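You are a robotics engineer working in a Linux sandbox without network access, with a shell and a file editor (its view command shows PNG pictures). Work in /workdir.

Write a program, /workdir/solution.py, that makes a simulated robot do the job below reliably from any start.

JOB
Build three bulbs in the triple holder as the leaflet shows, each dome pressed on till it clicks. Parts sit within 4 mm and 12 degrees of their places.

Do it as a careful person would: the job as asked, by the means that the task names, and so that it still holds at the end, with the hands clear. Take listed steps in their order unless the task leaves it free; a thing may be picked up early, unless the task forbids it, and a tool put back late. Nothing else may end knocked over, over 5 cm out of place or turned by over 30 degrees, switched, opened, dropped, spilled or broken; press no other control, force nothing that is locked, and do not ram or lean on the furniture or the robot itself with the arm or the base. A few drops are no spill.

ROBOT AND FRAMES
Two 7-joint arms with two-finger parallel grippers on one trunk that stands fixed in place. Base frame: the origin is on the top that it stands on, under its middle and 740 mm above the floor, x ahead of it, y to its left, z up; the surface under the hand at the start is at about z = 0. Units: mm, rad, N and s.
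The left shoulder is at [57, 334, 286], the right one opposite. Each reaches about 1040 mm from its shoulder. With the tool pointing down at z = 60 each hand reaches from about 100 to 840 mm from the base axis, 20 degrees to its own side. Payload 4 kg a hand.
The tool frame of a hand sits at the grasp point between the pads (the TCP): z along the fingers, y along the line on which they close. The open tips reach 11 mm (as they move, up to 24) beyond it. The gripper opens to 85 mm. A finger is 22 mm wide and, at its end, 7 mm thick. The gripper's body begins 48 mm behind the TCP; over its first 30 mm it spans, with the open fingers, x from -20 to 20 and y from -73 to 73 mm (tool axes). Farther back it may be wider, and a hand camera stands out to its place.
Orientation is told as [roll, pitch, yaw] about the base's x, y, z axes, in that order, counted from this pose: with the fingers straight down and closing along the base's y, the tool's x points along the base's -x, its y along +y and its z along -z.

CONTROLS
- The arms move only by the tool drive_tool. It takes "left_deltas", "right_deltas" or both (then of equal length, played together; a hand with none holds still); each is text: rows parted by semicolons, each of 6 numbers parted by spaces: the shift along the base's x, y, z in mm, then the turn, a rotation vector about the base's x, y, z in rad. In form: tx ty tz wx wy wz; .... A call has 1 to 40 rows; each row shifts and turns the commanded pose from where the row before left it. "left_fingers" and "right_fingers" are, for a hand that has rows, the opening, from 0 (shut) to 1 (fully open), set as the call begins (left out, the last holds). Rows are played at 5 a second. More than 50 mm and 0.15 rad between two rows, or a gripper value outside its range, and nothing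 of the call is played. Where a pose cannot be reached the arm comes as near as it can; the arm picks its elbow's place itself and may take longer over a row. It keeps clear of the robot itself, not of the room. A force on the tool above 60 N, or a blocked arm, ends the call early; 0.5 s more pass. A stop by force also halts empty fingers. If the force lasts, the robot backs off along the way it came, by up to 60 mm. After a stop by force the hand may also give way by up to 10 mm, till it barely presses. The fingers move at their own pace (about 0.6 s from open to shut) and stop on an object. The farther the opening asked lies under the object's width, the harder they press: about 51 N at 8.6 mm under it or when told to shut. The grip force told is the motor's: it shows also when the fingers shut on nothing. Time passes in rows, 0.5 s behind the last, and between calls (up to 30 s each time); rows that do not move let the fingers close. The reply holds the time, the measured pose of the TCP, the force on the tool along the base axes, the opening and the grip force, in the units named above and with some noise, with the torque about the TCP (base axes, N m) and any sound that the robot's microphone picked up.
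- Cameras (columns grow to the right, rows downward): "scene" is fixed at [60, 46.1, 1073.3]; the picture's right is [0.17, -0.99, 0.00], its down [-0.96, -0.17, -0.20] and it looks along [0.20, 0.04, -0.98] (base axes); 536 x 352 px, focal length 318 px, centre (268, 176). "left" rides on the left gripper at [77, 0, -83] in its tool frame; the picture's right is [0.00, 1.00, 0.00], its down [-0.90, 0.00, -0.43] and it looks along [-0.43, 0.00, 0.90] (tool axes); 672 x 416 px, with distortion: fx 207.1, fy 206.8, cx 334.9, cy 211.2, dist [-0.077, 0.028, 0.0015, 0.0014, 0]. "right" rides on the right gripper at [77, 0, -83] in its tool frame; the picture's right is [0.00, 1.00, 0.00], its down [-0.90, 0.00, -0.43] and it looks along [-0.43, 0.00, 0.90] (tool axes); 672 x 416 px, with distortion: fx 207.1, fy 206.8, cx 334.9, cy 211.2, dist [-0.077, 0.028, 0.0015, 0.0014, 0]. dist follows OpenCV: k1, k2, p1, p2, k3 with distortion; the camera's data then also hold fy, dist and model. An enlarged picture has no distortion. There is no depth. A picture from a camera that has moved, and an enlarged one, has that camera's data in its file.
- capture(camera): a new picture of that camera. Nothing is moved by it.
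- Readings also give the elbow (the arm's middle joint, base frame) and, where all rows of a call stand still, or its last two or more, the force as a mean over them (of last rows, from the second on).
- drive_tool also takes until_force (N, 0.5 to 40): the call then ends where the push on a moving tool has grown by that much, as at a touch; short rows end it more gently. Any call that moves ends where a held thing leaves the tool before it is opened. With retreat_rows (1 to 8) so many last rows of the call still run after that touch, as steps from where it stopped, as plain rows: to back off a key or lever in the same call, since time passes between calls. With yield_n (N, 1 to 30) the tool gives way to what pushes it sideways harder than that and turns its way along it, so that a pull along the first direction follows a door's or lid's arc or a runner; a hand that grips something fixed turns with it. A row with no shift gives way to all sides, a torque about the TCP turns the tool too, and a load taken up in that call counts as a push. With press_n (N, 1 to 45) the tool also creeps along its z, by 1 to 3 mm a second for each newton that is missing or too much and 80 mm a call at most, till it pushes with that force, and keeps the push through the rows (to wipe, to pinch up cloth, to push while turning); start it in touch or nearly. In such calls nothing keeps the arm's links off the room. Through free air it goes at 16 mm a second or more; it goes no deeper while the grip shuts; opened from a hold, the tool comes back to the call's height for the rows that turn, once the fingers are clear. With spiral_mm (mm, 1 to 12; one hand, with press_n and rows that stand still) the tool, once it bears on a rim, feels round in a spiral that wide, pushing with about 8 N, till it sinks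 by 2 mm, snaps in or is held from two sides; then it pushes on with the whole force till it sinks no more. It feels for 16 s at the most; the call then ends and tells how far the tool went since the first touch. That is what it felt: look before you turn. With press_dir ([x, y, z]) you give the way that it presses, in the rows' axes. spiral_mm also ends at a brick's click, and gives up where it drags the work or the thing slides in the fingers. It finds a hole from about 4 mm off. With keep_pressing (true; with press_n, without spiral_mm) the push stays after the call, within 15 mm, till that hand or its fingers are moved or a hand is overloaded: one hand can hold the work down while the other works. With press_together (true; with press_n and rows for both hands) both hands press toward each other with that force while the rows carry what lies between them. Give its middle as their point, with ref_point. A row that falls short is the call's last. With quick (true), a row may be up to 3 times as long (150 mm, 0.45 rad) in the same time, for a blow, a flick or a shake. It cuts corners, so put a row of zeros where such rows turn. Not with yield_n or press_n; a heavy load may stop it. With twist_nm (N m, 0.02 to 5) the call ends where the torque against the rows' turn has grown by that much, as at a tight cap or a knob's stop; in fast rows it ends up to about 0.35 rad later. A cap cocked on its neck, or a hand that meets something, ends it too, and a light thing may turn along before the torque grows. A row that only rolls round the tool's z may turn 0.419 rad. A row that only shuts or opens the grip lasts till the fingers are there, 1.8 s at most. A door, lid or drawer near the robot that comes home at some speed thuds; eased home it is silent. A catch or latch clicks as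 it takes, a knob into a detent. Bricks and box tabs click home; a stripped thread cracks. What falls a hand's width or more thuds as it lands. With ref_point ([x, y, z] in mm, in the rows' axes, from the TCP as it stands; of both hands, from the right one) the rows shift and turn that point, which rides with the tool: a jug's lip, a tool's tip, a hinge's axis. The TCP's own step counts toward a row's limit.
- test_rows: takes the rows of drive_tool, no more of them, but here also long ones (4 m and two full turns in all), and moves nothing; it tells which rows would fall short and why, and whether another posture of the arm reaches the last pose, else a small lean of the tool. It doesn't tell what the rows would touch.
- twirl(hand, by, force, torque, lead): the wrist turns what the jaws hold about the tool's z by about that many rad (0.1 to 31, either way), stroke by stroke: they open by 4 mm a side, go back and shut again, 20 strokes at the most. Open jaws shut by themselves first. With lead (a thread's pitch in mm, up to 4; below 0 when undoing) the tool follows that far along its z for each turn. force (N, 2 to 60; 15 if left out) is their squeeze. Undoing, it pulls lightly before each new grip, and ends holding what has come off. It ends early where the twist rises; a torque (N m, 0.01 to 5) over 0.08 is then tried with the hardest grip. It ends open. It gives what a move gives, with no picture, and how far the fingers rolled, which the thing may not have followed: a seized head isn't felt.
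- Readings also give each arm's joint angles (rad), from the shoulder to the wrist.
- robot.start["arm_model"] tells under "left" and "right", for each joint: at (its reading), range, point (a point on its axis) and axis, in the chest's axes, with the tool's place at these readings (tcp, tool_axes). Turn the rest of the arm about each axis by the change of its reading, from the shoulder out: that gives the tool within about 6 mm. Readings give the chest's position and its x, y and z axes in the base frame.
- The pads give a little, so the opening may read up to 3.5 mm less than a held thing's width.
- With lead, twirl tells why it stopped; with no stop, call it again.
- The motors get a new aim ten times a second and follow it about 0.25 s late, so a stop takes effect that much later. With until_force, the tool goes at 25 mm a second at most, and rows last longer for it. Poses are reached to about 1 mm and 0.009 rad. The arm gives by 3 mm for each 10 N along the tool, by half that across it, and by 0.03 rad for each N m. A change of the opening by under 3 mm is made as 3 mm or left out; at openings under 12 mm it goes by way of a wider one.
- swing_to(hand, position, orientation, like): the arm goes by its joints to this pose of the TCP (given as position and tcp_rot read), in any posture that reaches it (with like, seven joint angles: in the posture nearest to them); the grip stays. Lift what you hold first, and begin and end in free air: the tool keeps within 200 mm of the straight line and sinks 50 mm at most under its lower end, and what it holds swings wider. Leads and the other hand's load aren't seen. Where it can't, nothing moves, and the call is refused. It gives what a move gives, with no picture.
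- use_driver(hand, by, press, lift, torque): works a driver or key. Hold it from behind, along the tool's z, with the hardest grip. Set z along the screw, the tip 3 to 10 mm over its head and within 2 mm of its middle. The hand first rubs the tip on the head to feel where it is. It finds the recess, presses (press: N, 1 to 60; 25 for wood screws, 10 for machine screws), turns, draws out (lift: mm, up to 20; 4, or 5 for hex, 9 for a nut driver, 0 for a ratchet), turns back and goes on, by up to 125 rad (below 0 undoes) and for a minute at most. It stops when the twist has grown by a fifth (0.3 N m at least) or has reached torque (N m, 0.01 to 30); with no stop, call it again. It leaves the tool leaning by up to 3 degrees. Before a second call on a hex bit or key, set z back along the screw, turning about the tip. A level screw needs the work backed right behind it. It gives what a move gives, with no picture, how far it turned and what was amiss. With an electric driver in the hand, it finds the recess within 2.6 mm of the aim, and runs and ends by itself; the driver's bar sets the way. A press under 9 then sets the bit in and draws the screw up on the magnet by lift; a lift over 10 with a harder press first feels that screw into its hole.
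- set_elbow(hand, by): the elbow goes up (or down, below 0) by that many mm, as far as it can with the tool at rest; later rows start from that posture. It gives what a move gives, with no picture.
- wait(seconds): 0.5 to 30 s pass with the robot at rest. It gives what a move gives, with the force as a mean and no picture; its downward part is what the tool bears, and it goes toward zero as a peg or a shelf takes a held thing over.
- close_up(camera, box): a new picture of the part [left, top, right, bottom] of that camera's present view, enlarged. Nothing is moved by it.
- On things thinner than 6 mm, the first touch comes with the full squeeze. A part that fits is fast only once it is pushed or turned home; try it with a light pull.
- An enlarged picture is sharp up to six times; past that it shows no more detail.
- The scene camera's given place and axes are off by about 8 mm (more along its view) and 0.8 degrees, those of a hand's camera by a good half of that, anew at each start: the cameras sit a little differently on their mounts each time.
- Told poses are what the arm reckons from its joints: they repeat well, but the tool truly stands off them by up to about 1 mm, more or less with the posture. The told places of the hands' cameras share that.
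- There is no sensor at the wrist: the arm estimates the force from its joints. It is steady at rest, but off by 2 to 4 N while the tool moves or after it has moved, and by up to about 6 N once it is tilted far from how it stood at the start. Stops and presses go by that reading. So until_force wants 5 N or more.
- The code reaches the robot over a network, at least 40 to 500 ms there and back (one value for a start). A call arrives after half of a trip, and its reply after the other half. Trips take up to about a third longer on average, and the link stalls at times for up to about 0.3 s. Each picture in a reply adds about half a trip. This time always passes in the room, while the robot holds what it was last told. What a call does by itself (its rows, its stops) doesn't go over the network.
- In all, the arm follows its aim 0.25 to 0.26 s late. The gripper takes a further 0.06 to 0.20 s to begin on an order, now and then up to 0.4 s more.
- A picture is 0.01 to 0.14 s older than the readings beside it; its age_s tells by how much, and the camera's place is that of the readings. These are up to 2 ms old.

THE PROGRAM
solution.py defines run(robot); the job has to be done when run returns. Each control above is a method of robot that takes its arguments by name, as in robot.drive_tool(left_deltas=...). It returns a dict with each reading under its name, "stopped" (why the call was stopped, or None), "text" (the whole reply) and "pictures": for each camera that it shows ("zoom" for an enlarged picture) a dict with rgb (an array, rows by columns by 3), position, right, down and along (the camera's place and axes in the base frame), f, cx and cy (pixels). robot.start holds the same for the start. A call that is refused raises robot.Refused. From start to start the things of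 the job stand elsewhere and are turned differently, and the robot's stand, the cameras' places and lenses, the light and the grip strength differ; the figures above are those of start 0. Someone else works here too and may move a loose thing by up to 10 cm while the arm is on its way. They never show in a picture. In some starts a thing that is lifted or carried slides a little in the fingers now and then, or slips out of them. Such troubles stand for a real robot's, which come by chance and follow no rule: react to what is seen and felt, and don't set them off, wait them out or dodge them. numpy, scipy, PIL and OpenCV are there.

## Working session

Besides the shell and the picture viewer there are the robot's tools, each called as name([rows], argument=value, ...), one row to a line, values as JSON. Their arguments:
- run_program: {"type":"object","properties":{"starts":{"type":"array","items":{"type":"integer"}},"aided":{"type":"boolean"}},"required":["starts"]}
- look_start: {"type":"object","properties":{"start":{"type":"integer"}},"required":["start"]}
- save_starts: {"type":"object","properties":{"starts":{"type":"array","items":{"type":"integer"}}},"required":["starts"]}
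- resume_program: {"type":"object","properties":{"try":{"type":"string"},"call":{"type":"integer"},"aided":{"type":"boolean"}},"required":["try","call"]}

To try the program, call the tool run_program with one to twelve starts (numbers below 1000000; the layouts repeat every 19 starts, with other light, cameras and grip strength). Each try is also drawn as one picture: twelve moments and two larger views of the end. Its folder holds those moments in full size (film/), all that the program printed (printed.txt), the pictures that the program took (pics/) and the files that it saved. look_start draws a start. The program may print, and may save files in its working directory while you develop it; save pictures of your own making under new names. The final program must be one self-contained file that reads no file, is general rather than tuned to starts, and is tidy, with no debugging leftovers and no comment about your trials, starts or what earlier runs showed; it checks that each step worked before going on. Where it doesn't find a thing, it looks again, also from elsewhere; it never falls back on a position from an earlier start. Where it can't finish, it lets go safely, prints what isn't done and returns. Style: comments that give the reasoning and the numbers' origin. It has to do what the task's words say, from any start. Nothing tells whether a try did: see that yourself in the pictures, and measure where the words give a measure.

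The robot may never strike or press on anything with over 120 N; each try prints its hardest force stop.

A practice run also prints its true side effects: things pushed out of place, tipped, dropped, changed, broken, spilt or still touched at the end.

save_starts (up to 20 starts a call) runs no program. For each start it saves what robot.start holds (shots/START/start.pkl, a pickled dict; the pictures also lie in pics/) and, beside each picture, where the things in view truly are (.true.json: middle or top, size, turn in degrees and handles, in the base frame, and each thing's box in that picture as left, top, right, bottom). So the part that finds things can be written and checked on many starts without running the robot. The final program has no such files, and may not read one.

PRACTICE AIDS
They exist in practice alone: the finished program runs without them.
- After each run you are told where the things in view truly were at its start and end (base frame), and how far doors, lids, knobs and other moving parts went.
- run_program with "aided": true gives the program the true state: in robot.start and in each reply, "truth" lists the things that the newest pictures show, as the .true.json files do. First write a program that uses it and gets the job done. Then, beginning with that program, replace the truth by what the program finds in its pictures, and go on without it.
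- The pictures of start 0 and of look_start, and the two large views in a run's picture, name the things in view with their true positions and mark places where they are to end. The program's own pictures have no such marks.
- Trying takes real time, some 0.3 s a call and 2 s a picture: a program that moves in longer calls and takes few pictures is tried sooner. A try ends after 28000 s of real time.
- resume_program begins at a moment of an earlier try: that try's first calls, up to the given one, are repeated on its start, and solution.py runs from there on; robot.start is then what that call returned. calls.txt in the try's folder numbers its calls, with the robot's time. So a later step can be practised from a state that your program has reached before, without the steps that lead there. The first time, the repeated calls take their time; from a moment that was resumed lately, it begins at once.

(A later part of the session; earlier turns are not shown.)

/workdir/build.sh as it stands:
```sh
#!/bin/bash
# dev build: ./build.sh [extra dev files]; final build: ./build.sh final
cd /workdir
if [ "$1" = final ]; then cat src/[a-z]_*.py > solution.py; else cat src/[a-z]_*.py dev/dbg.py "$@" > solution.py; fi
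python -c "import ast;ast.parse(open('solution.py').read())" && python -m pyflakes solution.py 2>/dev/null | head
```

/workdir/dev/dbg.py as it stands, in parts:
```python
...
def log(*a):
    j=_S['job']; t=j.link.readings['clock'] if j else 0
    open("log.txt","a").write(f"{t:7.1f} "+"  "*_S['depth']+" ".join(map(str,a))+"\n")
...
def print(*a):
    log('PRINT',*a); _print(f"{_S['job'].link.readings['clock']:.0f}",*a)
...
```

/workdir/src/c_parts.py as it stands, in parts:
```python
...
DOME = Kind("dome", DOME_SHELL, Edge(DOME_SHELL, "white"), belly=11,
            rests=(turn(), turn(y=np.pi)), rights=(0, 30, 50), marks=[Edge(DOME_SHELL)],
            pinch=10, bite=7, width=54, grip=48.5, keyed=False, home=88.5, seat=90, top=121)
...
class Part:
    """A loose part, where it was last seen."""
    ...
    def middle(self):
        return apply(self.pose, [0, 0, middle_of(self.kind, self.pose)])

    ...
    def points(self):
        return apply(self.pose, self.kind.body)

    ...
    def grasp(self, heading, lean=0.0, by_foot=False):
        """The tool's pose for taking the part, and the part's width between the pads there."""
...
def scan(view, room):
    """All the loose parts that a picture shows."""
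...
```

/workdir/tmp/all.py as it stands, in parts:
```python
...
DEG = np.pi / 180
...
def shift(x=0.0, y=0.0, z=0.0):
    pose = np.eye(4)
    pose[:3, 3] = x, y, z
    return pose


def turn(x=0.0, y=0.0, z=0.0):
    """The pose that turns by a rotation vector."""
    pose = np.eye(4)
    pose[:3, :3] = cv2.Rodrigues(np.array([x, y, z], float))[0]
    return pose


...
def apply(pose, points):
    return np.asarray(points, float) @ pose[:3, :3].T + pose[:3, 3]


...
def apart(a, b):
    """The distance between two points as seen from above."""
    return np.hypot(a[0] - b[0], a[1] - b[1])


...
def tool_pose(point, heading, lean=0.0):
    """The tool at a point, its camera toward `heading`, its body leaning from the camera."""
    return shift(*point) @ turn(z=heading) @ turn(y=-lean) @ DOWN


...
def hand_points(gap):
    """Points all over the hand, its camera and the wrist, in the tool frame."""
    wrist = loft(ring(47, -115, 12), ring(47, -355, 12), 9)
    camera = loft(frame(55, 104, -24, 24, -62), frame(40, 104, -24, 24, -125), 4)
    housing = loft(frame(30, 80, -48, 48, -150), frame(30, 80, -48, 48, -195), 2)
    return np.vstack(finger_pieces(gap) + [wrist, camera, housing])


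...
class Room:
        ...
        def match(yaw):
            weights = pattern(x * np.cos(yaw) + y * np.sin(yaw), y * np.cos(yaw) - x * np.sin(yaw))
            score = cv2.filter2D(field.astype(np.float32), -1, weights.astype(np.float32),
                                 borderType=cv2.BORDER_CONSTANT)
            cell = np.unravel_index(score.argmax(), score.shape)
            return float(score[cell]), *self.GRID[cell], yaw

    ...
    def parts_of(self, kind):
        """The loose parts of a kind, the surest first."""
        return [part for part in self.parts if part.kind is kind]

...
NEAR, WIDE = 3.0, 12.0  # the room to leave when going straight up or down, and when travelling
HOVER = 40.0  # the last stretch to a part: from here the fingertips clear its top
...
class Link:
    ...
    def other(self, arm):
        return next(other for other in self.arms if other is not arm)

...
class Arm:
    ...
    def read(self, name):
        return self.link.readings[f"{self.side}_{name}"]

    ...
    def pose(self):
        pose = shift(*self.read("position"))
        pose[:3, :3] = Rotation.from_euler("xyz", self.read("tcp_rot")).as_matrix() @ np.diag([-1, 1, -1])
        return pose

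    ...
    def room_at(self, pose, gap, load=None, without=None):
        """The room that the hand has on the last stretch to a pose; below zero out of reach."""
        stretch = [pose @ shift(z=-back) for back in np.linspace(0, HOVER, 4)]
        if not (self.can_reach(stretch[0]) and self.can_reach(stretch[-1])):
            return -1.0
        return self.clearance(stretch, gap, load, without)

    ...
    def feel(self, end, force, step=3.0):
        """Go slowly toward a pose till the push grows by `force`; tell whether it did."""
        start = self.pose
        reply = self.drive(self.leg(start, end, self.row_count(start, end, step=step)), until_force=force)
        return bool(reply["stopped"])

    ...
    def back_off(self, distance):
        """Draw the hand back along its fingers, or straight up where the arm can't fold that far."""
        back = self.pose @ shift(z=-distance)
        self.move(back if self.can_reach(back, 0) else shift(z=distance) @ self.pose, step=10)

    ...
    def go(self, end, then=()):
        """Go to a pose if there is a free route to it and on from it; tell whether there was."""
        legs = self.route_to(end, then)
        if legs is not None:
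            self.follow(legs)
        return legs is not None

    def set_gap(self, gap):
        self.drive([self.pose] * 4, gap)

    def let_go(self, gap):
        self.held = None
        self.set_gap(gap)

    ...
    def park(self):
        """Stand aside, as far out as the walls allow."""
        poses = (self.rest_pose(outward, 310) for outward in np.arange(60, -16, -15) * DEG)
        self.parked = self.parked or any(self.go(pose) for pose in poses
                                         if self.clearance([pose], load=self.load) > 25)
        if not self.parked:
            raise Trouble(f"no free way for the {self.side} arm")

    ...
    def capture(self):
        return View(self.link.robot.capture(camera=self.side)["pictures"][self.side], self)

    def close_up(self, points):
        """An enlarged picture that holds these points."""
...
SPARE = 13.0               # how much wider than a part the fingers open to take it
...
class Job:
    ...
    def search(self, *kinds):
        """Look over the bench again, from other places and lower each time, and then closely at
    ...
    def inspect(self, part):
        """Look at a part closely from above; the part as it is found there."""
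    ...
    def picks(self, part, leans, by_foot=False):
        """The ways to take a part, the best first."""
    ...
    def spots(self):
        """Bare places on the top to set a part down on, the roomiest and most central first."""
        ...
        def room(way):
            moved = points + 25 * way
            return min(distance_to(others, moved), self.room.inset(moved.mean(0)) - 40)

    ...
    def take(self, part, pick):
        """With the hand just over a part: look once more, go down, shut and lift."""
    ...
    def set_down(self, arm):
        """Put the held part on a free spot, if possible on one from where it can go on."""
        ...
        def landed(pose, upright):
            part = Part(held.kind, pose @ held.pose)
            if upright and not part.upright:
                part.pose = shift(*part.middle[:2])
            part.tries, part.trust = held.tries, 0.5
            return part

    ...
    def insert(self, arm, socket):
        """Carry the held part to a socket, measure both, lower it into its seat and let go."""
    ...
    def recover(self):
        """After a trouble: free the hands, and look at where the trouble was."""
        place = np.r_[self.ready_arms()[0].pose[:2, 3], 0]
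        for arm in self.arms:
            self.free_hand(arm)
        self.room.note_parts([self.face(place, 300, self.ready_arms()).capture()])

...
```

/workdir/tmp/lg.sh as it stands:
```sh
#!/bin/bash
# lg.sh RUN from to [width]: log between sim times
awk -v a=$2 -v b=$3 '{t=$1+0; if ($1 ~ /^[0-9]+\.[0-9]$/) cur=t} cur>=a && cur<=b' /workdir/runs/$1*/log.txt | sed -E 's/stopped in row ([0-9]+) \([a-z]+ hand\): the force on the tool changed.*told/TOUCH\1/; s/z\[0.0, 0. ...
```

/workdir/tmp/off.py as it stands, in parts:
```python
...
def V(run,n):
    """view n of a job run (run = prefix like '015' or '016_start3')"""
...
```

```bash
cd /workdir && cat > tmp/t48.py <<'EOF'
# close looks: does the present scan agree with what the run found there?
exec(open('/workdir/tmp/off.py').read())
import re
from multiprocessing import Pool
def one(R):
    run=os.path.basename(R); L=open(R+'/log.txt').read().split('\n'); out=[]
    for i,l in enumerate(L):
        if not re.match(r'\s*[\d.]+ inspect <',l): continue
        n=res=None
        for k in L[i+1:i+80]:
            m=re.match(r'\s*[\d.]+\s+V(\d+) ',k)
            if m and n is None: n=int(m[1])
            m=re.match(r'\s*[\d.]+   -> <(\w[\w ]*?) \[\s*(\S+)\s+(\S+)\s+(\S+)\s*\].*zz (\S+)',k)
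            if m: res=m; break
            if '!!' in k: break
        if not res: continue
        v=V(run,n); v.room.leaflet=v.room.leaflet._replace(taper=np.tan(24*DEG)); P=np.array([float(res[2]),float(res[3])])
        ps=[p for p in scan(v,v.room) if apart(p.middle,P)<25]
        ok=len(ps)>=1 and (q:=max(ps,key=lambda p:p.trust)).kind.name==res[1] and abs(q.pose[2,2]-float(res[5]))<.2
        out.append(ok)
        if not ok: print(run,n,res[1],res[5],[(p.kind.name,p.pose[2,2].round(2),round(p.score,2)) for p in ps],flush=True)
    return out
with Pool(2) as p: o=sum(p.map(one,sorted(glob.glob('/workdir/runs/03[34]_start*')+glob.glob('/workdir/runs/040_start*'))),[])
print(sum(o),len(o))
EOF
OMP_NUM_THREADS=1 timeout 570 python tmp/t48.py
```

```text
461 461
```

```bash
cd /workdir && cat src/e_arm.py
```

```text
# ---------------------------------------------------------------------------------------------
# The arms
# ---------------------------------------------------------------------------------------------

UPPER_ARM, FOREARM, WRIST_TO_TCP = 420.8, 314.4, 309.5
BALL = lathe((40, -45), (60, 0), (40, 45))[::4]  # holds a joint of the arm
HOME_HEIGHT = 410.0  # the fingers pass over the leaflet
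ROUTE_HEIGHTS = (90, 130, 170, 210, 260, 320, 380, 430)
NEAR, WIDE = 3.0, 12.0  # the room to leave when going straight up or down, and when travelling
HOVER = 40.0  # the last stretch to a part: from here the fingertips clear its top


def rows_text(poses):
    return ";".join(" ".join(f"{value:.5f}" for value in np.r_[b[:3, 3] - a[:3, 3], turn_between(a, b)])
                    for a, b in zip(poses, poses[1:]))


class Link:
    """The robot, its two arms and their latest readings."""

    def __init__(self, robot, room):
        self.robot, self.readings = robot, robot.start
        self.sounds = []
        self.arms = [Arm(side, self, room) for side in SHOULDERS]

    def other(self, arm):
        return next(other for other in self.arms if other is not arm)

    def call(self, control, **arguments):
        """Use a control that moves something, and keep its readings."""
        try:
            self.readings = getattr(self.robot, control)(**arguments)
        except self.robot.Refused as refusal:
            raise Trouble(f"{control} was refused: {refusal}") from refusal
        if self.readings.get("heard"):
            self.sounds.append(str(self.readings["heard"]))
        return self.readings

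    def robot_pieces(self, viewer):
        """Convex pieces that hold as much of the robot as the viewer's camera may see."""
        pieces = [solid_points(solid) for solid in BASES + MAST[:2]]
        for arm in self.arms:
            joints = [arm.shoulder, np.array(self.readings[arm.side + "_elbow"])]
            if arm is not viewer:
                joints.append(apply(arm.pose, [0, 0, -WRIST_TO_TCP]))
                pieces.append(apply(arm.pose, hand_points(arm.gap)))
            pieces += [loft(a + BALL, b + BALL, 8) for a, b in zip(joints, joints[1:])]
        return pieces


class Arm:
    """One arm with its hand and camera. It keeps its elbow up, over the line to its wrist."""

    def __init__(self, side, link, room):
        self.side, self.link, self.room = side, link, room
        self.shoulder = SHOULDERS[side]
        self.outward = 1 if side == "left" else -1
        self.lens = link.readings["pictures"][side]
        self.cast = colour_cast(self.lens)
        self.fix = np.zeros(6)   # the camera's shift and turn on its mount
        self.holder = None       # the holder's pose by this arm's own reckoning
        self.held = None         # the part in the hand, posed in the tool frame
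        self.parked = False

    def read(self, name):
        return self.link.readings[f"{self.side}_{name}"]

    @property
    def pose(self):
        pose = shift(*self.read("position"))
        pose[:3, :3] = Rotation.from_euler("xyz", self.read("tcp_rot")).as_matrix() @ np.diag([-1, 1, -1])
        return pose

    @property
    def gap(self):
        return float(np.clip(self.read("finger_gap"), 0, FULL_GAP))

    @property
    def load(self):
        """Points on what the hand holds; a part that has slipped may stand out any way."""
        if self.held is None:
            return None
        return self.held.points if self.held.gap else BALL + [0, 0, tip_reach(self.gap)]

    # -- kinematics --

    def joints(self, pose):
        """The joint angles for a pose with the elbow up, or None where the arm is too short."""
        wrist = apply(pose, [0, 0, -WRIST_TO_TCP]) - self.shoulder
        span, azimuth = np.linalg.norm(wrist), bearing(wrist)
        if not UPPER_ARM - FOREARM < span < UPPER_ARM + FOREARM:
            return None
        lift = np.arccos(wrist[2] / span) - np.arccos(
            (span ** 2 + UPPER_ARM ** 2 - FOREARM ** 2) / (2 * UPPER_ARM * span))
        elbow = np.arccos((span ** 2 - UPPER_ARM ** 2 - FOREARM ** 2) / (2 * UPPER_ARM * FOREARM))
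        hand = (turn(z=azimuth) @ turn(y=lift + elbow)).T @ pose @ turn(z=np.pi)
        sign = self.outward
        return np.array([-sign * azimuth, lift, 0, elbow, sign * bearing(hand[:2, 2]),
                         np.arccos(np.clip(hand[2, 2], -1, 1)), sign * np.arctan2(hand[2, 1], -hand[2, 0])])

    def forearm(self, pose):
        """Points over the forearm's lower half, with the elbow up."""
        joints, wrist = self.joints(pose), apply(pose, [0, 0, -WRIST_TO_TCP])
        if joints is None:
            return wrist[None]
        elbow = self.shoulder + apply(turn(z=-self.outward * joints[0]) @ turn(y=joints[1]), [0, 0, UPPER_ARM])
        return loft(wrist + BALL, (wrist + elbow) / 2 + BALL, 4)

    def coordinates(self, pose):
        """The wrist's bearing, the camera's heading counted from it, and the tool's tilt."""
        axis = np.cross([0, 0, -1], pose[:3, 2])
        tilt = axis * np.arctan2(np.linalg.norm(axis), -pose[2, 2]) / max(np.linalg.norm(axis), 1e-9)
        azimuth = bearing(apply(pose, [0, 0, -WRIST_TO_TCP]) - self.shoulder)
        return azimuth, wrap(bearing((turn(*tilt).T @ pose)[:2, 0]) - azimuth), tilt

    def twist(self, pose):
        """How far the last joint is from its middle; its stop is at 3.05."""
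        return abs(self.coordinates(pose)[1])

    def can_reach(self, pose, margin=1.0):
        """Whether a pose is inside the arm's limits. A goal keeps the whole margin, so that the
        ways to and from it, which keep none, don't hang on a hair."""
        joints = self.joints(pose)
        if joints is None:
            return False
        # The joints' stops are at 3.05, the elbow's at 0.03 and 2.53, and the wrist's at 2.04.
        # The robot keeps a hand about 150 mm from the other arm's base.
        limits = ((2.7 - abs(joints[0])) / 0.25, (joints[3] - 0.2) / 0.18, (2.525 - joints[3]) / 0.02,
                  (2.03 - joints[5]) / 0.08, (2.9 - self.twist(pose)) / 0.25,
                  (apart(apply(pose, [0, 0, -WRIST_TO_TCP]), self.shoulder) - 150) / 20,
                  (apart(pose[:3, 3], self.link.other(self).shoulder) - 142) / 8)
        return min(limits) > margin

    def serves(self, point):
        """Whether the hand can work at a point with its fingers straight down."""
        return self.can_reach(tool_pose(point + [0, 0, 20], bearing(point - self.shoulder)))

    def leg(self, start, end, count, arc=False):
        """Poses from start to end, straight or round the shoulder, never through the stop of
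        the first or the last joint."""
        (azimuth0, twist0, tilt0), (azimuth1, twist1, tilt1) = map(self.coordinates, (start, end))
        a, b = start[:3, 3] - self.shoulder, end[:3, 3] - self.shoulder
        sweep = bearing(b) - bearing(a) if arc else 0.0
        b = apply(turn(z=-sweep), b)
        poses = []
        for t in np.linspace(0, 1, count + 1):
            point = self.shoulder + apply(turn(z=sweep * t), a + (b - a) * t)
            heading = azimuth0 + twist0 + (azimuth1 - azimuth0 + twist1 - twist0) * t
            poses.append(shift(*point) @ turn(*(tilt0 + (tilt1 - tilt0) * t)) @ turn(z=heading) @ DOWN)
        return poses

    def row_count(self, start, end, arc=False, step=35.0):
        """Rows for a leg, inside the limits of 50 mm and 0.15 rad a row."""
        poses = self.leg(start, end, 6, arc)
        return max(int(np.ceil(6 * max(np.linalg.norm(b[:3, 3] - a[:3, 3]) / step,
                                       np.linalg.norm(turn_between(a, b)) / 0.125)))
                   for a, b in zip(poses, poses[1:])) or 1

    # -- planning --

    def clearance(self, poses, gap=None, load=None, without=None):
        """How near the hand, with its load, comes to anything in these poses."""
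        points = hand_points(self.gap if gap is None else gap)
        if load is not None:
            points = np.vstack([points, load])
        other, others = self.link.other(self), []
        if other.parked:
            x, y, z = other.pose[:3, 3]
            others = [Solid(x, y, 0, 0, 0, 90, z + 360, z - 25)]
        clouds = [apply(pose, points) for pose in poses]
        # A leaning hand brings the forearm low.
        clouds += [self.forearm(pose) for pose in poses[::3] if pose[2, 2] > -0.9]
        return self.room.clearance(np.vstack(clouds), without, others)

    def room_at(self, pose, gap, load=None, without=None):
        """The room that the hand has on the last stretch to a pose; below zero out of reach."""
        stretch = [pose @ shift(z=-back) for back in np.linspace(0, HOVER, 4)]
        if not (self.can_reach(stretch[0]) and self.can_reach(stretch[-1])):
            return -1.0
        return self.clearance(stretch, gap, load, without)

    def routes(self, start, end, gap=None, load=None):
        """Free ways between two poses, the lowest first: back along the tool, across, and in.
        A route is a list of legs (start, end, arc)."""
        def free(a, b, arc, room):
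            poses = self.leg(a, b, 2 * self.row_count(a, b, arc), arc)
            return (all(self.can_reach(pose, 0) for pose in poses[2::2])
                    and self.clearance(poses, gap, load) >= room)

        def ladder(pose, room):
            """For each height, the nearest to it that the hand gets by backing out of a pose."""
            rungs = [pose]
            for height in heights:
                rise = max(height - pose[2, 3], 0)
                ways = (pose @ shift(z=-rise / max(-pose[2, 2], 0.7)), shift(z=rise) @ pose)
                rungs.append(next((way for way in ways if rise and free(pose, way, False, room)), rungs[-1]))
                yield rungs[-1]

        def crossings(a, b, detour):
            if not detour:
                return [[(a, b, False)], [(a, b, True)]]
            # The hand can turn and lean in the open, ahead of its own base.
            hub = self.rest_pose(-25 * DEG, 340)
            c, d = (shift(*hub[:2, 3] - pose[:2, 3]) @ pose for pose in (a, b))
            return [legs for arc in (False, True) for legs in (
                [(a, c, arc), (c, b, arc)], [(a, d, arc), (d, b, arc)], [(a, c, arc), (c, d, False), (d, b, arc)])]

        # A pose that is hemmed in may be left, as long as the hand comes no nearer to anything.
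        least = min(NEAR, self.clearance([start], gap, load) - 0.5)
        heights = [0] + [height for height in ROUTE_HEIGHTS if height > min(start[2, 3], end[2, 3])]
        for room, detour in ((WIDE, False), (WIDE, True), (least, False), (least, True)):
            for height, a, b in zip(heights, ladder(start, least), ladder(end, NEAR)):
                if room < WIDE and max(height, min(start[2, 3], end[2, 3])) < 170:
                    continue
                for across in crossings(a, b, detour):
                    if all(free(*leg, room) for leg in across):
                        legs = [(start, a, False)] + across + [(b, end, False)]
                        yield [leg for leg in legs if not np.allclose(leg[0], leg[1], atol=1e-4)]

    def test(self, legs):
        """Whether the robot finds all of these legs in reach, without meeting itself."""
        poses = [self.pose]
        for a, b, arc in legs:
            poses += self.leg(a, b, int(np.ceil(self.row_count(a, b, arc) / 5)), arc)[1:]
        try:
            reply = self.link.robot.test_rows(**{self.side + "_deltas": rows_text(poses[:41])})
        except self.link.robot.Refused:
            return False
        return "every row is in reach" in reply["text"]

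    # -- moving --

    def drive(self, poses, gap=None, **options):
        """Play poses as rows; a stop is a trouble unless a touch was asked for."""
        if gap is not None:
            options[self.side + "_fingers"] = float(np.clip(gap / FULL_GAP, 0, 1))
        self.parked = False
        for first in range(0, len(poses) - 1, 40):
            reply = self.link.call("drive_tool", **options,
                                   **{self.side + "_deltas": rows_text(poses[first:first + 41])})
            # Between a housing's facets and its corners the gap differs by 1.6 mm.
            if self.held and self.held.gap and (
                    "left the tool" in (reply["stopped"] or "") or abs(self.gap - self.held.gap) > 2.1):
                self.held.gap = None
                raise Trouble(f"a {self.held.kind.name} slipped")
            if reply["stopped"]:
                if "until_force" in options or "press_n" in options:
                    break
                raise Trouble(f"the {self.side} arm was stopped: {reply['stopped']}")
        return reply

    def move(self, end, arc=False, step=35.0, within=4.0, gap=None):
        """Go to a pose by one leg. Rows count from the measured pose, so that a rest left by
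        friction or by a press is made up in the next round."""
        for _ in range(4):
            start = self.pose
            self.drive(self.leg(start, end, self.row_count(start, end, arc, step), arc), gap)
            miss = np.linalg.norm(self.pose[:3, 3] - end[:3, 3])
            askew = np.linalg.norm(turn_between(self.pose, end))
            if miss < within and askew < within / 100 + 0.003:
                return
        if miss > 4 or askew > 0.04:
            raise Trouble(f"the {self.side} arm fell {miss:.0f} mm short")

    def feel(self, end, force, step=3.0):
        """Go slowly toward a pose till the push grows by `force`; tell whether it did."""
        start = self.pose
        reply = self.drive(self.leg(start, end, self.row_count(start, end, step=step)), until_force=force)
        return bool(reply["stopped"])

    def sink(self, end):
        """Come down on a pose in three stages. The joints stick by up to a millimetre; each stage
        makes up for what the last one left, without turning them back."""
        height = self.pose[2, 3] - end[2, 3]
        for rest in (min(height / 2, 8), min(height / 4, 4), 0):
            start, stop = self.pose, shift(z=rest) @ end
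            self.drive(self.leg(start, stop, self.row_count(start, stop, step=8)))

    def back_off(self, distance):
        """Draw the hand back along its fingers, or straight up where the arm can't fold that far."""
        back = self.pose @ shift(z=-distance)
        self.move(back if self.can_reach(back, 0) else shift(z=distance) @ self.pose, step=10)

    def swing(self, pose):
        """Go to a pose by the joints, into the posture with the elbow up."""
        angles = Rotation.from_matrix(pose[:3, :3] @ np.diag([-1, 1, -1])).as_euler("xyz")
        self.link.call("swing_to", hand=self.side, position=pose[:3, 3].tolist(),
                       orientation=angles.tolist(), like=self.joints(pose).tolist())

    def straighten(self):
        """Rows let the elbow drift down sideways, toward the walls, and with the upper arm
        upright they wind the first and the third joint up against each other. Undo that."""
        if not self.can_reach(self.pose, 0):
            return
        wound = abs(self.read("joint angles")[2])
        sag = self.shoulder[2] + UPPER_ARM * np.cos(self.joints(self.pose)[1]) - self.read("elbow")[2]
        # Where the robot finds no way to do it, there will be a chance at the next stop.
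        with suppress(Trouble):
            # Swung on the spot, the hand strays by up to 40 mm times the square of that angle.
            if wound > 0.8 and self.clearance([self.pose], load=self.load) > min(WIDE + 40 * wound ** 2, 100):
                self.swing(self.pose)
            elif sag > 18 and wound < 1.4:
                self.link.call("set_elbow", hand=self.side, by=float(sag))

    def unwind(self):
        """Go out into the open to straighten the arm, if it has found no room for that on its way."""
        if abs(self.read("joint angles")[2]) > 1.4:
            self.go(self.rest_pose())

    def follow(self, legs):
        for start, end, arc in legs:
            stops = self.leg(start, end, -(-self.row_count(start, end, arc) // 12), arc)
            for stop in stops[1:]:
                self.move(stop, arc)
                if self.pose[2, 3] > 100:
                    self.straighten()

    def route_to(self, end, then=()):
        """A free route from here that the robot can play, along with the legs after it."""
        for legs in itertools.islice(self.routes(self.pose, end, load=self.load), 4):
            if not legs + list(then) or self.test(legs + list(then)):
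                return legs
        return None

    def go(self, end, then=()):
        """Go to a pose if there is a free route to it and on from it; tell whether there was."""
        legs = self.route_to(end, then)
        if legs is not None:
            self.follow(legs)
        return legs is not None

    def set_gap(self, gap):
        self.drive([self.pose] * 4, gap)

    def let_go(self, gap):
        self.held = None
        self.set_gap(gap)

    def rest_pose(self, outward=-10 * DEG, radius=400.0):
        """A pose high over the bench, turned to the arm's own side by `outward`."""
        azimuth = self.outward * outward
        x, y, _ = self.shoulder + apply(turn(z=azimuth), [radius, 0, 0])
        return tool_pose([x, y, HOME_HEIGHT], azimuth)

    def park(self):
        """Stand aside, as far out as the walls allow."""
        poses = (self.rest_pose(outward, 310) for outward in np.arange(60, -16, -15) * DEG)
        self.parked = self.parked or any(self.go(pose) for pose in poses
                                         if self.clearance([pose], load=self.load) > 25)
        if not self.parked:
            raise Trouble(f"no free way for the {self.side} arm")

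    # -- looking --

    def capture(self):
        return View(self.link.robot.capture(camera=self.side)["pictures"][self.side], self)

    def close_up(self, points):
        """An enlarged picture that holds these points."""
        x, y, z = (apply(np.linalg.inv(self.pose), points) - CAMERA).T
        # The camera is turned 25.5 degrees toward the fingers.
        depth, down = np.maximum(0.9026 * z - 0.4305 * x, 1), -0.9026 * x - 0.4305 * z
        flat = np.c_[y / depth, down / depth].clip(-2, 2)
        r2 = (flat ** 2).sum(1, keepdims=True)
        k1, k2 = self.lens["dist"][:2]
        uv = flat * (1 + k1 * r2 + k2 * r2 ** 2) * self.lens["f"] + [self.lens["cx"], self.lens["cy"]]
        size = np.array(self.lens["rgb"].shape[1::-1])
        # Past six times a picture shows no more; the margin allows for the camera's errors.
        half = size / 2 * np.clip(((np.ptp(uv, axis=0) + 24) / size).max(), 1 / 6, 1)
        middle = np.clip((uv.min(0) + uv.max(0)) / 2, half, size - half)
        box = [int(value) for value in np.r_[middle - half, middle + half]]
        return View(self.link.robot.close_up(camera=self.side, box=box)["pictures"]["zoom"], self)

    def view_poses(self, point, height):
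        """Poses from which the camera sees a point, each with a cost: the best look straight
        down from about `height` above it."""
        here = self.pose
        headings = np.arange(12) * 30 * DEG
        for heading, slant, rise in itertools.product(headings, (0, 0.2, 0.45, 0.7), (0, 70, 150, 250)):
            above = height + rise
            eye = point + apply(turn(z=heading), [slant * above, 0, above])
            pose = tool_pose(eye, heading) @ shift(*-CAMERA)
            if self.can_reach(pose):
                swing = abs(self.coordinates(pose)[1] - self.coordinates(here)[1])
                yield (4 * slant + rise / 150 + 0.12 * swing + 0.1 * self.twist(pose) ** 2
                       + apart(pose[:3, 3], self.shoulder) / 1500), pose

    def sees(self, pose, point, without=None):
        """Whether the hand is free in this pose and nothing stands in the camera's way."""
        sight = loft(np.atleast_2d(point), np.atleast_2d(apply(pose, CAMERA)), 30)[5:]
        return (self.clearance([pose], load=self.load) > WIDE
                and (self.room.leaflet is None or distance_to(self.room.solids(without), sight) > 12))
```

```bash
cd /workdir; grep -n "def hand_points" -B12 -A32 src/a_geom.py; grep -n "def tool_pose" -A8 src/a_geom.py; tmp/lg.sh 040_start107 1130 1200 190 | head -70
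```

```text
117-    tip, pad = tip_reach(gap), gap / 2
118-    # A finger is 22 x 7 at its end, 14 thick from 7 behind it, and 38 long; its links then
119-    # spread out to the knuckles.
120-    end, back, root = (frame(-11, 11, pad, pad + thick, tip - behind)
121-                       for thick, behind in ((7, 0), (14, 7), (15, 38)))
122-    finger = np.vstack([end, loft(back, root, 4)])
123-    links = loft(frame(-14, 14, pad, pad + 26, tip - 40), frame(-20, 20, 10, 76, -75), 4)
124-    links = np.vstack([links, frame(-20, 20, 10, 76, -105)])
125-    palm = loft(frame(-25, 25, -35, 35, -48), frame(-38, 38, -38, 38, -110), 4)
126-    return [finger, links, finger * [1, -1, 1], links * [1, -1, 1], palm]
127-
128-
129:def hand_points(gap):
130-    """Points all over the hand, its camera and the wrist, in the tool frame."""
131-    wrist = loft(ring(47, -115, 12), ring(47, -355, 12), 9)
132-    camera = loft(frame(55, 104, -24, 24, -62), frame(40, 104, -24, 24, -125), 4)
133-    housing = loft(frame(30, 80, -48, 48, -150), frame(30, 80, -48, 48, -195), 2)
134-    return np.vstack(finger_pieces(gap) + [wrist, camera, housing])
135-
136-
105:def tool_pose(point, heading, lean=0.0):
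106-    """The tool at a point, its camera toward `heading`, its body leaning from the camera."""
107-    return shift(*point) @ turn(z=heading) @ turn(y=-lean) @ DOWN
108-
109-
110-def tip_reach(gap):
111-    """How far the fingertips stand beyond the TCP: they swing on links of 57 mm."""
112-    return np.sqrt(57.15 ** 2 - (gap / 2 - 5.35) ** 2) - 32.4
113-
 1130.8     . drive l 3  [331.2, 18.4, 124.3] F [-0.4, -0.8, 1.3] g 49.2 q3 -0.284 ez 656   
 1132.5   . drive l 4  [330.4, 18.6, 164.6] F [0.5, -0.6, -0.9] g 49.2 q3 -0.305 ez 669   
 1132.5   face [331.2, 18.2, 0.0] 300 (left, right)
 1134.7     . drive l 3  [292.6, 84.9, 217.3] F [-0.2, -1.0, 1.5] g 49.2 q3 -0.328 ez 699   
 1134.7     -> left
 1134.7   V110 left f 207
 1134.7   TRUTH 
 1134.7   note_parts (V110)
 1134.7     -> None 
                    <dome [378.9  26.7  11. ] yaw -0 zz 1.00 s0.50 t0.44 o1> cpu0.4
 1134.7 finish 2
 1134.7   face [300.481, -84.682, 94.5] 255 (left, right) 2
 1138.1     . drive l 4  [262.4, -18.0, 170.9] F [1.1, -0.9, 2.1] g 49.2 q3 -0.344 ez 672   
 1138.1     -> left
 1138.1   V111 left f 593
 1138.1   is_home V111 dome P[300.48 -84.68   0.  ]h90.1
 1138.1     -> False
 1138.1   is_home V111 diode plate P[300.48 -84.68   0.  ]h90.1
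 1138.1     -> True
 1138.1   !! a dome is not in its place
 1138.1 PRINT Trying again: a dome is not in its place.
 1138.1 recover
 1138.1   face [262.4, -18.0, 0.0] 300 (left, right)
 1141.0     . drive l 3  [223.3, 49.0, 218.4] F [1.2, 0.0, 2.1] g 49.2 q3 -0.386 ez 701   
 1141.0     -> left
 1141.0   V112 left f 207
 1141.0   TRUTH 
 1141.0   note_parts (V112)
 1141.0     -> None 
                    <dome [382.5  34.8  11. ] yaw -0 zz 1.00 s0.58 t0.44 o1> cpu0.2
 1141.0 next_pair dome
 1141.0   -> (<dome [382.5  34.8  11. ] yaw -0 zz 1.00 s0.58 t0.44 o1>, 2)
 1141.0 inspect <dome [382.5  34.8  11. ] yaw -0 zz 1.00 s0.58 t0.44 o1>
 1141.0   face [382.53, 34.812, 11.0] 215.00
 1144.4     . drive l 5  [316.8, 72.9, 131.4] F [-1.2, -0.8, 0.5] g 49.2 q3 -0.195 ez 675   
 1144.4     -> left
 1144.4   V113 left f 537
 1144.4   V114 left f 207
 1144.4   TRUTH 
 1144.4   note_parts (V113, V114)
 1144.4     -> None 
                    <dome [375.   28.9  21.2] yaw -180 zz -1.00 s0.74 t1.26 o1> cpu0.4
 1144.4   -> <dome [375.   28.9  21.2] yaw -180 zz -1.00 s0.74 t1.26 o1>
 1144.4 fetch <dome [375.   28.9  21.2] yaw -180 zz -1.00 s0.74 t1.26 o1> 2
 1152.4   . drive l 9  [264.2, 335.7, 270.8] F [0.5, -2.0, 0.8] g 49.2 q3 0.168 ez 697   
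 1155.2   . drive l 9  [214.9, 599.0, 410.4] F [-0.5, 0.6, 0.6] g 49.2 q3 0.834 ez 706   
 1158.5   . swing l 1  [215.0, 598.6, 410.7] F [-0.2, 0.7, 0.4] g 49.2 q3 0.403 ez 707   
 1160.7   . drive r 3 {'fingers': 0.79} [216.0, -598.3, 409.3] F [-1.7, -1.1, 0.1] g 67.2 q3 0.593 ez 707   
 1164.6   . drive r 8  [393.7, -463.9, 329.1] F [-2.4, -0.5, -2.3] g 67.2 q3 0.218 ez 702   
 1168.0   . drive r 9  [451.0, -214.1, 249.4] F [-2.5, 1.9, -3.4] g 67.2 q3 -0.66 ez 703   
 1171.5   . drive r 9  [325.7, 42.5, 171.4] F [-4.5, 2.8, -3.8] g 67.2 q3 -0.586 ez 540   
 1173.5   . set_e r 1 {'by': 31.54} [325.8, 42.3, 171.3] F [-4.8, 2.0, -3.4] g 67.2 q3 -0.154 ez 569   
 1176.0   . drive r 4  [324.5, 42.5, 48.1] F [-4.5, 2.1, -3.4] g 67.2 q3 -0.112 ez 472   
 1176.0   take <dome [375.   28.9  21.2] yaw -180 zz -1.00 s0.74 t1.26 o1> Pick(right h-15 l68 w53.9)
 1176.0     V115 right f 932
 1179.4     . drive r 9 {'until_force': 12} [360.9, 32.9, 33.2] F [-5.6, 1.6, -1.8] g 67.2 q3 -0.07 ez 460   
 1181.4     . drive r 3 {'fingers': 0.57} [360.5, 33.1, 32.9] F [-4.7, 2.8, -2.7] g 52.4 q3 -0.068 ez 459   
 1182.9     . drive r 3  [360.1, 32.6, 58.5] F [-3.4, 2.3, -2.5] g 52.4 q3 -0.073 ez 483   
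 1182.9   -> (right, None)  cpu3.1
 1182.9 set_down right
 1186.4   . drive r 2  [319.9, 43.2, 75.2] F [-3.9, 1.9, -3.7] g 52.4 q3 -0.112 ez 494   
 1189.8   . drive r 12  [378.6, 48.1, 80.9] F [-2.9, 1.9, -3.3] g 52.4 q3 -0.321 ez 481   
 1193.1   . drive r 12  [436.7, 53.1, 88.2] F [-1.7, 1.3, -2.3] g 52.4 q3 -0.318 ez 396   
 1194.2   . drive r 1  [440.2, 46.1, 83.7] F [-3.9, 1.1, -1.2] g 52.4 q3 -0.318 ez 399   
 1197.5   . drive r 11 {'until_force': 6} [440.4, 46.0, 67.7] F [-2.4, 0.0, -0.9] g 52.4 q3 -0.314 ez 390   
 1199.5   . drive r 3 {'fingers': 0.77} [440.4, 46.0, 67.8] F [-2.4, 0.0, -0.8] g 65.6 q3 -0.314 ez 390   
```

```bash
cd /workdir && cat > dev/sc_flip.py <<'EOF'

MOST_LEAN=88*DEG
def _cycle(job,part,pl,rl,note):
    """pick at lean pl, release at lean rl with the least drop"""
    for pick in job.picks(part,[pl*DEG]):
        arm=pick.arm; held=pick.held
        tool=tool_pose([0,0,0],0,rl*DEG); landed=Part(DOME,tool@held.pose); low=landed.points[:,2].min()
        drop=max(0,low-apply(tool,hand_points(67))[:,2].min()+3)
        centred=shift(*-landed.middle[:2],drop-low)@tool
        poses=[p for s in job.spots()[:5] for p in sorted([shift(*s)@turn(z=y)@centred for y in np.arange(0,360,30)*DEG],key=arm.twist) if arm.room_at(p,67,held.points)>NEAR]
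        if not poses: continue
        job.link.other(arm).park(); grasp,_=part.grasp(pick.heading,pick.held.lean); hover=grasp@shift(z=-HOVER)
        arm.set_gap(67)
        if not arm.go(hover,then=[(hover,grasp,False)]): continue
        job.take(part,pick)
        for pose in poses[:8]:
            hover=shift(z=12)@pose
            if arm.go(hover,then=[(hover,pose,False)]):
                arm.feel(shift(z=-3)@pose,6,step=1.5); arm.close_up(apply(arm.pose,arm.held.points)); arm.let_go(arm.gap+SPARE); arm.capture()
                q=Part(DOME,shift(*(pose@held.pose)[:2,3])); q.trust=.3; job.room.parts.insert(0,q); arm.back_off(HOVER)
                job.recover()
                for _ in range(3):
                    try:
                        if not job.room.parts_of(DOME): job.search(DOME)
                        q=job.inspect(job.room.parts_of(DOME)[0]); break
                    except Trouble: job.recover()
                print(note,pl,rl,'tilt',round(np.degrees(np.arccos(landed.pose[2,2]))),'drop',round(drop),'->',q.pose[2,2].round(),'moved',round(apart(q.middle,(pose@held.pose)[:3,3])))
                return q
        job.set_down(arm); return job.inspect(job.room.parts_of(DOME)[0])
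    print('no way',pl,rl); return part
def _scenario(job):
    part=job.inspect(job.room.parts_of(DOME)[0])
    for pl,rl in COMBOS:
        try:
            if part.upright: part=_cycle(job,part,45,-45,'over')
            part=_cycle(job,part,pl,rl,'try')
        except Trouble as t:
            print('trouble',t); job.recover(); job.search(DOME); part=job.inspect(job.room.parts_of(DOME)[0])
COMBOS=[(82,-45),(82,-55),(75,-62),(75,-75),(-45,80),(-45,87),(82,-70),(82,-85)]
EOF
python tmp/mkres.py 040_start107 114 4 4 3 dev/sc_flip.py
```

```text
clock 1144.4 ['642 1144.4 s drive_tool', '643 1144.9 s close_up']
```

resume_program(try="040_start107", call=642, aided=true)

```text
start 107: the program crashed; ended at 1146 s after 2 calls; force stops 0; side effects: none; picture: runs/041_start107/film.png
truly, at the start (base frame, mm): bulb housing middle [175.0, -48.0, 35.0], turned -160.0 degrees; lamp driver middle [219.0, -286.0, 19.0], turned 141.0 degrees; diode plate middle [430.0, -377.0, 8.0], turned -2.0 degrees; bulb housing middle [311.0, 193.0, 35.0], turned 71.0 degrees; lamp driver middle [367.0, -404.0, 19.0], turned -23.0 degrees; diode plate middle [96.0, -167.0, 8.0], turned 38.0 degrees; bulb housing middle [404.0, -228.0, 35.0], turned 6.0 degrees; lamp driver middle [454.0, -470.0, 19.0], turned 142.0 degrees; diode plate middle [331.0, -546.0, 8.0], turned 124.0 degrees; bulb dome middle [400.0, -125.0, 16.0], turned 4.0 degrees; bulb dome middle [509.0, 61.0, 16.0], turned 96.0 degrees; bulb dome middle [515.0, 216.0, 16.0], turned 55.0 degrees; leaflet middle [587.0, -282.0, 133.0], turned -88.0 degrees; driver board block middle [250.0, -450.0, 9.0], turned -90.0 degrees; housing board middle [275.0, 140.0, 11.0], turned -69.0 degrees
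truly, at the end (base frame, mm): bulb housing middle [300.0, -175.0, 59.0], turned 91.0 degrees; bulb housing middle [300.0, -85.0, 59.0], turned 90.0 degrees; diode plate middle [300.0, -85.0, 98.0], turned 38.0 degrees; bulb housing middle [300.0, -265.0, 59.0], turned 90.0 degrees; bulb dome middle [300.0, -265.0, 104.0], turned -25.0 degrees; bulb dome middle [300.0, -175.0, 104.0], turned 66.0 degrees; bulb dome middle [375.0, 28.0, 16.0], turned 178.0 degrees; housing board middle [275.0, 140.0, 11.0], turned -69.0 degrees; driver board block middle [250.0, -450.0, 9.0], turned -90.0 degrees; leaflet middle [587.0, -282.0, 133.0], turned -88.0 degrees
Traceback (most recent call last):
  File "solution.py", line 2130, in run
    try: _scenario(job)
         ~~~~~~~~~^^^^^
  File "solution.py", line 2165, in _scenario
    part=job.inspect(job.room.parts_of(DOME)[0])
                     ~~~~~~~~~~~~~~~~~~~~~~~^^^
IndexError: list index out of range
```

```bash
cd /workdir && python tmp/mkres.py 040_start107 113 4 4 3 dev/sc_flip.py
```

```text
clock 1144.4 ['642 1144.4 s drive_tool', '643 1144.9 s close_up']
```

resume_program(try="040_start107", call=642, aided=true)

```text
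start 107: the program ran to its end; ended at 1385 s after 135 calls; force stops 0; side effects: none; picture: runs/042_start107/film.png
truly, at the start (base frame, mm): bulb housing middle [175.0, -48.0, 35.0], turned -160.0 degrees; lamp driver middle [219.0, -286.0, 19.0], turned 141.0 degrees; diode plate middle [430.0, -377.0, 8.0], turned -2.0 degrees; bulb housing middle [311.0, 193.0, 35.0], turned 71.0 degrees; lamp driver middle [367.0, -404.0, 19.0], turned -23.0 degrees; diode plate middle [96.0, -167.0, 8.0], turned 38.0 degrees; bulb housing middle [404.0, -228.0, 35.0], turned 6.0 degrees; lamp driver middle [454.0, -470.0, 19.0], turned 142.0 degrees; diode plate middle [331.0, -546.0, 8.0], turned 124.0 degrees; bulb dome middle [400.0, -125.0, 16.0], turned 4.0 degrees; bulb dome middle [509.0, 61.0, 16.0], turned 96.0 degrees; bulb dome middle [515.0, 216.0, 16.0], turned 55.0 degrees; leaflet middle [587.0, -282.0, 133.0], turned -88.0 degrees; driver board block middle [250.0, -450.0, 9.0], turned -90.0 degrees; housing board middle [275.0, 140.0, 11.0], turned -69.0 degrees
truly, at the end (base frame, mm): bulb housing middle [300.0, -175.0, 59.0], turned 91.0 degrees; bulb housing middle [300.0, -85.0, 59.0], turned 90.0 degrees; diode plate middle [300.0, -85.0, 98.0], turned 38.0 degrees; bulb housing middle [300.0, -265.0, 59.0], turned 90.0 degrees; bulb dome middle [300.0, -265.0, 104.0], turned -25.0 degrees; bulb dome middle [300.0, -175.0, 104.0], turned 66.0 degrees; bulb dome middle [183.0, -36.0, 16.0], turned 81.0 degrees; driver board block middle [250.0, -450.0, 9.0], turned -90.0 degrees
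1149 no way 82 -45
1149 no way 82 -55
1149 no way 75 -62
1149 no way 75 -75
1222 try -45 80 tilt 55 drop 5 -> -1.0 moved 73
1320 try -45 87 tilt 48 drop 22 -> 1.0 moved 150
1373 over 45 -45 tilt 90 drop 0 -> -1.0 moved 47
1373 no way 82 -70
1373 no way 82 -85
1384 filled [4, 4, 3]
```

```bash
cd /workdir && tmp/lg.sh 042_start107 1149 1330 150 | grep -E "V[0-9]|take|until|fingers|PRINT|TRUTH|<dome" | head -70
```

```text
 1149.1   V2 left f 538
 1149.1   V3 left f 207
 1149.1   note_parts (V2, V3)
                    <dome [375.   28.8  21.2] yaw -180 zz -1.00 s0.76 t1.30 o1> cpu0.4
 1149.1   -> <dome [375.   28.8  21.2] yaw -180 zz -1.00 s0.76 t1.30 o1>
 1149.1 PRINT no way 82 -45
 1149.1 PRINT no way 82 -55
 1149.1 PRINT no way 75 -62
 1149.1 PRINT no way 75 -75
 1153.8 . drive l 3 {'fingers': 0.79} [315.9, 73.4, 131.5] F [-1.5, -0.8, 0.0] g 67.2 q3 -0.192 ez 676   
 1156.9 take <dome [375.   28.8  21.2] yaw -180 zz -1.00 s0.76 t1.30 o1> Pick(left h0 l-45 w54.0)
 1156.9   V4 left f 1130
 1160.3   . drive l 9 {'until_force': 12} [381.4, 28.8, 37.1] F [-0.3, -2.2, 0.0] g 67.2 q3 -0.161 ez 460   
 1162.3   . drive l 3 {'fingers': 0.57} [381.7, 29.0, 37.3] F [-0.4, -2.6, 0.2] g 52.8 q3 -0.161 ez 461   
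 1175.5 . drive l 10 {'until_force': 6} [441.4, 134.9, 37.0] F [3.7, -2.5, 0.7] g 52.8 q3 -0.962 ez 133 stopped in row 6 (left hand): the force on the
 1175.5 V5 left f 1001
 1178.0 . drive l 3 {'fingers': 0.77} [441.3, 134.8, 37.2] F [3.9, -2.5, 2.1] g 66.0 q3 -0.963 ez 132   
 1178.0 V6 left f 207
 1194.4   V7 left f 207
 1194.4   note_parts (V7)
 1207.5   V8 right f 207
 1207.5   note_parts (V8)
                    <dome [504.7  92.3  11. ] yaw 0 zz 1.00 s0.87 t0.17 o1> cpu0.6
 1207.5 inspect <dome [504.7  92.3  11. ] yaw 0 zz 1.00 s0.87 t0.17 o1>
 1221.6   V9 left f 534
 1221.6   V10 left f 207
 1221.6   note_parts (V9, V10)
                    <dome [497.1  76.8  21.2] yaw -180 zz -1.00 s0.80 t1.37 o1> cpu0.4
 1221.6   -> <dome [497.1  76.8  21.2] yaw -180 zz -1.00 s0.80 t1.37 o1>
 1221.6 PRINT try -45 80 tilt 55 drop 5 -> -1.0 moved 73
 1226.7 . drive l 3 {'fingers': 0.79} [437.6, 131.0, 132.4] F [-0.2, -0.9, 0.4] g 66.0 q3 -0.138 ez 656   
 1232.9 take <dome [497.1  76.8  21.2] yaw -180 zz -1.00 s0.80 t1.37 o1> Pick(left h90 l-45 w54.0)
 1232.9   V11 left f 1120
 1236.4   . drive l 9 {'until_force': 12} [495.9, 82.8, 37.5] F [0.7, -0.8, 0.2] g 66.0 q3 -0.291 ez 541   
 1239.0   . drive l 3 {'fingers': 0.57} [495.9, 82.8, 37.8] F [0.7, -0.8, 0.2] g 52.8 q3 -0.291 ez 542   
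 1251.8 . drive l 10 {'until_force': 6} [411.0, 194.2, 47.9] F [5.3, -0.4, 1.8] g 52.8 q3 -0.939 ez 101 stopped in row 9 (left hand): the force on the
 1251.8 V12 left f 998
 1254.5 . drive l 3 {'fingers': 0.77} [411.0, 194.3, 48.1] F [4.5, 0.2, 0.9] g 65.6 q3 -0.937 ez 99   
 1254.5 V13 left f 207
 1274.1   V14 left f 207
 1274.1   note_parts (V14)
 1283.5   V15 right f 207
 1283.5   note_parts (V15)
 1287.1   V16 right f 207
 1287.1   note_parts (V16)
 1293.9   V17 right f 207
 1293.9   note_parts (V17)
 1297.6   V18 right f 207
 1297.6   note_parts (V18)
 1313.1   V19 left f 207
 1313.1   note_parts (V19)
 1316.8   V20 left f 207
 1316.8   note_parts (V20)
                    <dome [480.6  51.7  11. ] yaw 0 zz 1.00 s0.97 t0.81 o1> cpu0.2
 1316.8 inspect <dome [480.6  51.7  11. ] yaw 0 zz 1.00 s0.97 t0.81 o1>
 1320.2   V21 left f 541
 1320.2   V22 left f 207
 1320.2   note_parts (V21, V22)
                    <dome [480.9  52.4  11. ] yaw 0 zz 1.00 s0.90 t1.52 o1> cpu0.4
 1320.2   -> <dome [480.9  52.4  11. ] yaw 0 zz 1.00 s0.90 t1.52 o1>
 1320.2 PRINT try -45 87 tilt 48 drop 22 -> 1.0 moved 150
 1324.6 . drive l 3 {'fingers': 0.79} [413.7, 89.4, 132.2] F [0.8, -1.3, 2.3] g 65.6 q3 -0.632 ez 640   
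 1328.5 take <dome [480.9  52.4  11. ] yaw 0 zz 1.00 s0.90 t1.52 o1> Pick(left h330 l45 w53.9)
 1328.5   V23 left f 900
```

```bash
cd /workdir && sed -i 's/^COMBOS=.*/COMBOS=[(67.5,-78),(67.5,-72),(67.5,-78),(67.5,-85),(67.5,-72),(67.5,-78)]/' dev/sc_flip.py && python tmp/mkres.py 040_start107 113 4 4 3 dev/sc_flip.py
```

```text
clock 1144.4 ['642 1144.4 s drive_tool', '643 1144.9 s close_up']
```

resume_program(try="040_start107", call=642, aided=true)

```text
start 107: the program ran to its end; ended at 1228 s after 52 calls; force stops 0; side effects: none; picture: runs/043_start107/film.png
truly, at the start (base frame, mm): bulb housing middle [175.0, -48.0, 35.0], turned -160.0 degrees; lamp driver middle [219.0, -286.0, 19.0], turned 141.0 degrees; diode plate middle [430.0, -377.0, 8.0], turned -2.0 degrees; bulb housing middle [311.0, 193.0, 35.0], turned 71.0 degrees; lamp driver middle [367.0, -404.0, 19.0], turned -23.0 degrees; diode plate middle [96.0, -167.0, 8.0], turned 38.0 degrees; bulb housing middle [404.0, -228.0, 35.0], turned 6.0 degrees; lamp driver middle [454.0, -470.0, 19.0], turned 142.0 degrees; diode plate middle [331.0, -546.0, 8.0], turned 124.0 degrees; bulb dome middle [400.0, -125.0, 16.0], turned 4.0 degrees; bulb dome middle [509.0, 61.0, 16.0], turned 96.0 degrees; bulb dome middle [515.0, 216.0, 16.0], turned 55.0 degrees; leaflet middle [587.0, -282.0, 133.0], turned -88.0 degrees; driver board block middle [250.0, -450.0, 9.0], turned -90.0 degrees; housing board middle [275.0, 140.0, 11.0], turned -69.0 degrees
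truly, at the end (base frame, mm): bulb housing middle [300.0, -175.0, 59.0], turned 91.0 degrees; bulb housing middle [300.0, -85.0, 59.0], turned 90.0 degrees; diode plate middle [300.0, -85.0, 98.0], turned 38.0 degrees; bulb housing middle [300.0, -265.0, 59.0], turned 90.0 degrees; bulb dome middle [300.0, -265.0, 104.0], turned -25.0 degrees; bulb dome middle [300.0, -175.0, 104.0], turned 66.0 degrees; bulb dome middle [149.0, 64.0, 16.0], turned 143.0 degrees; housing board middle [281.0, 142.0, 11.0], turned -67.0 degrees
1149 no way 67.5 -78
1219 trouble the right arm fell 16 mm short
1223 Stopped the right arm fell 40 mm short
1228 The right hand could not be cleared away: the right arm fell 40 mm short.
1228 filled [4, 4, 3]
```

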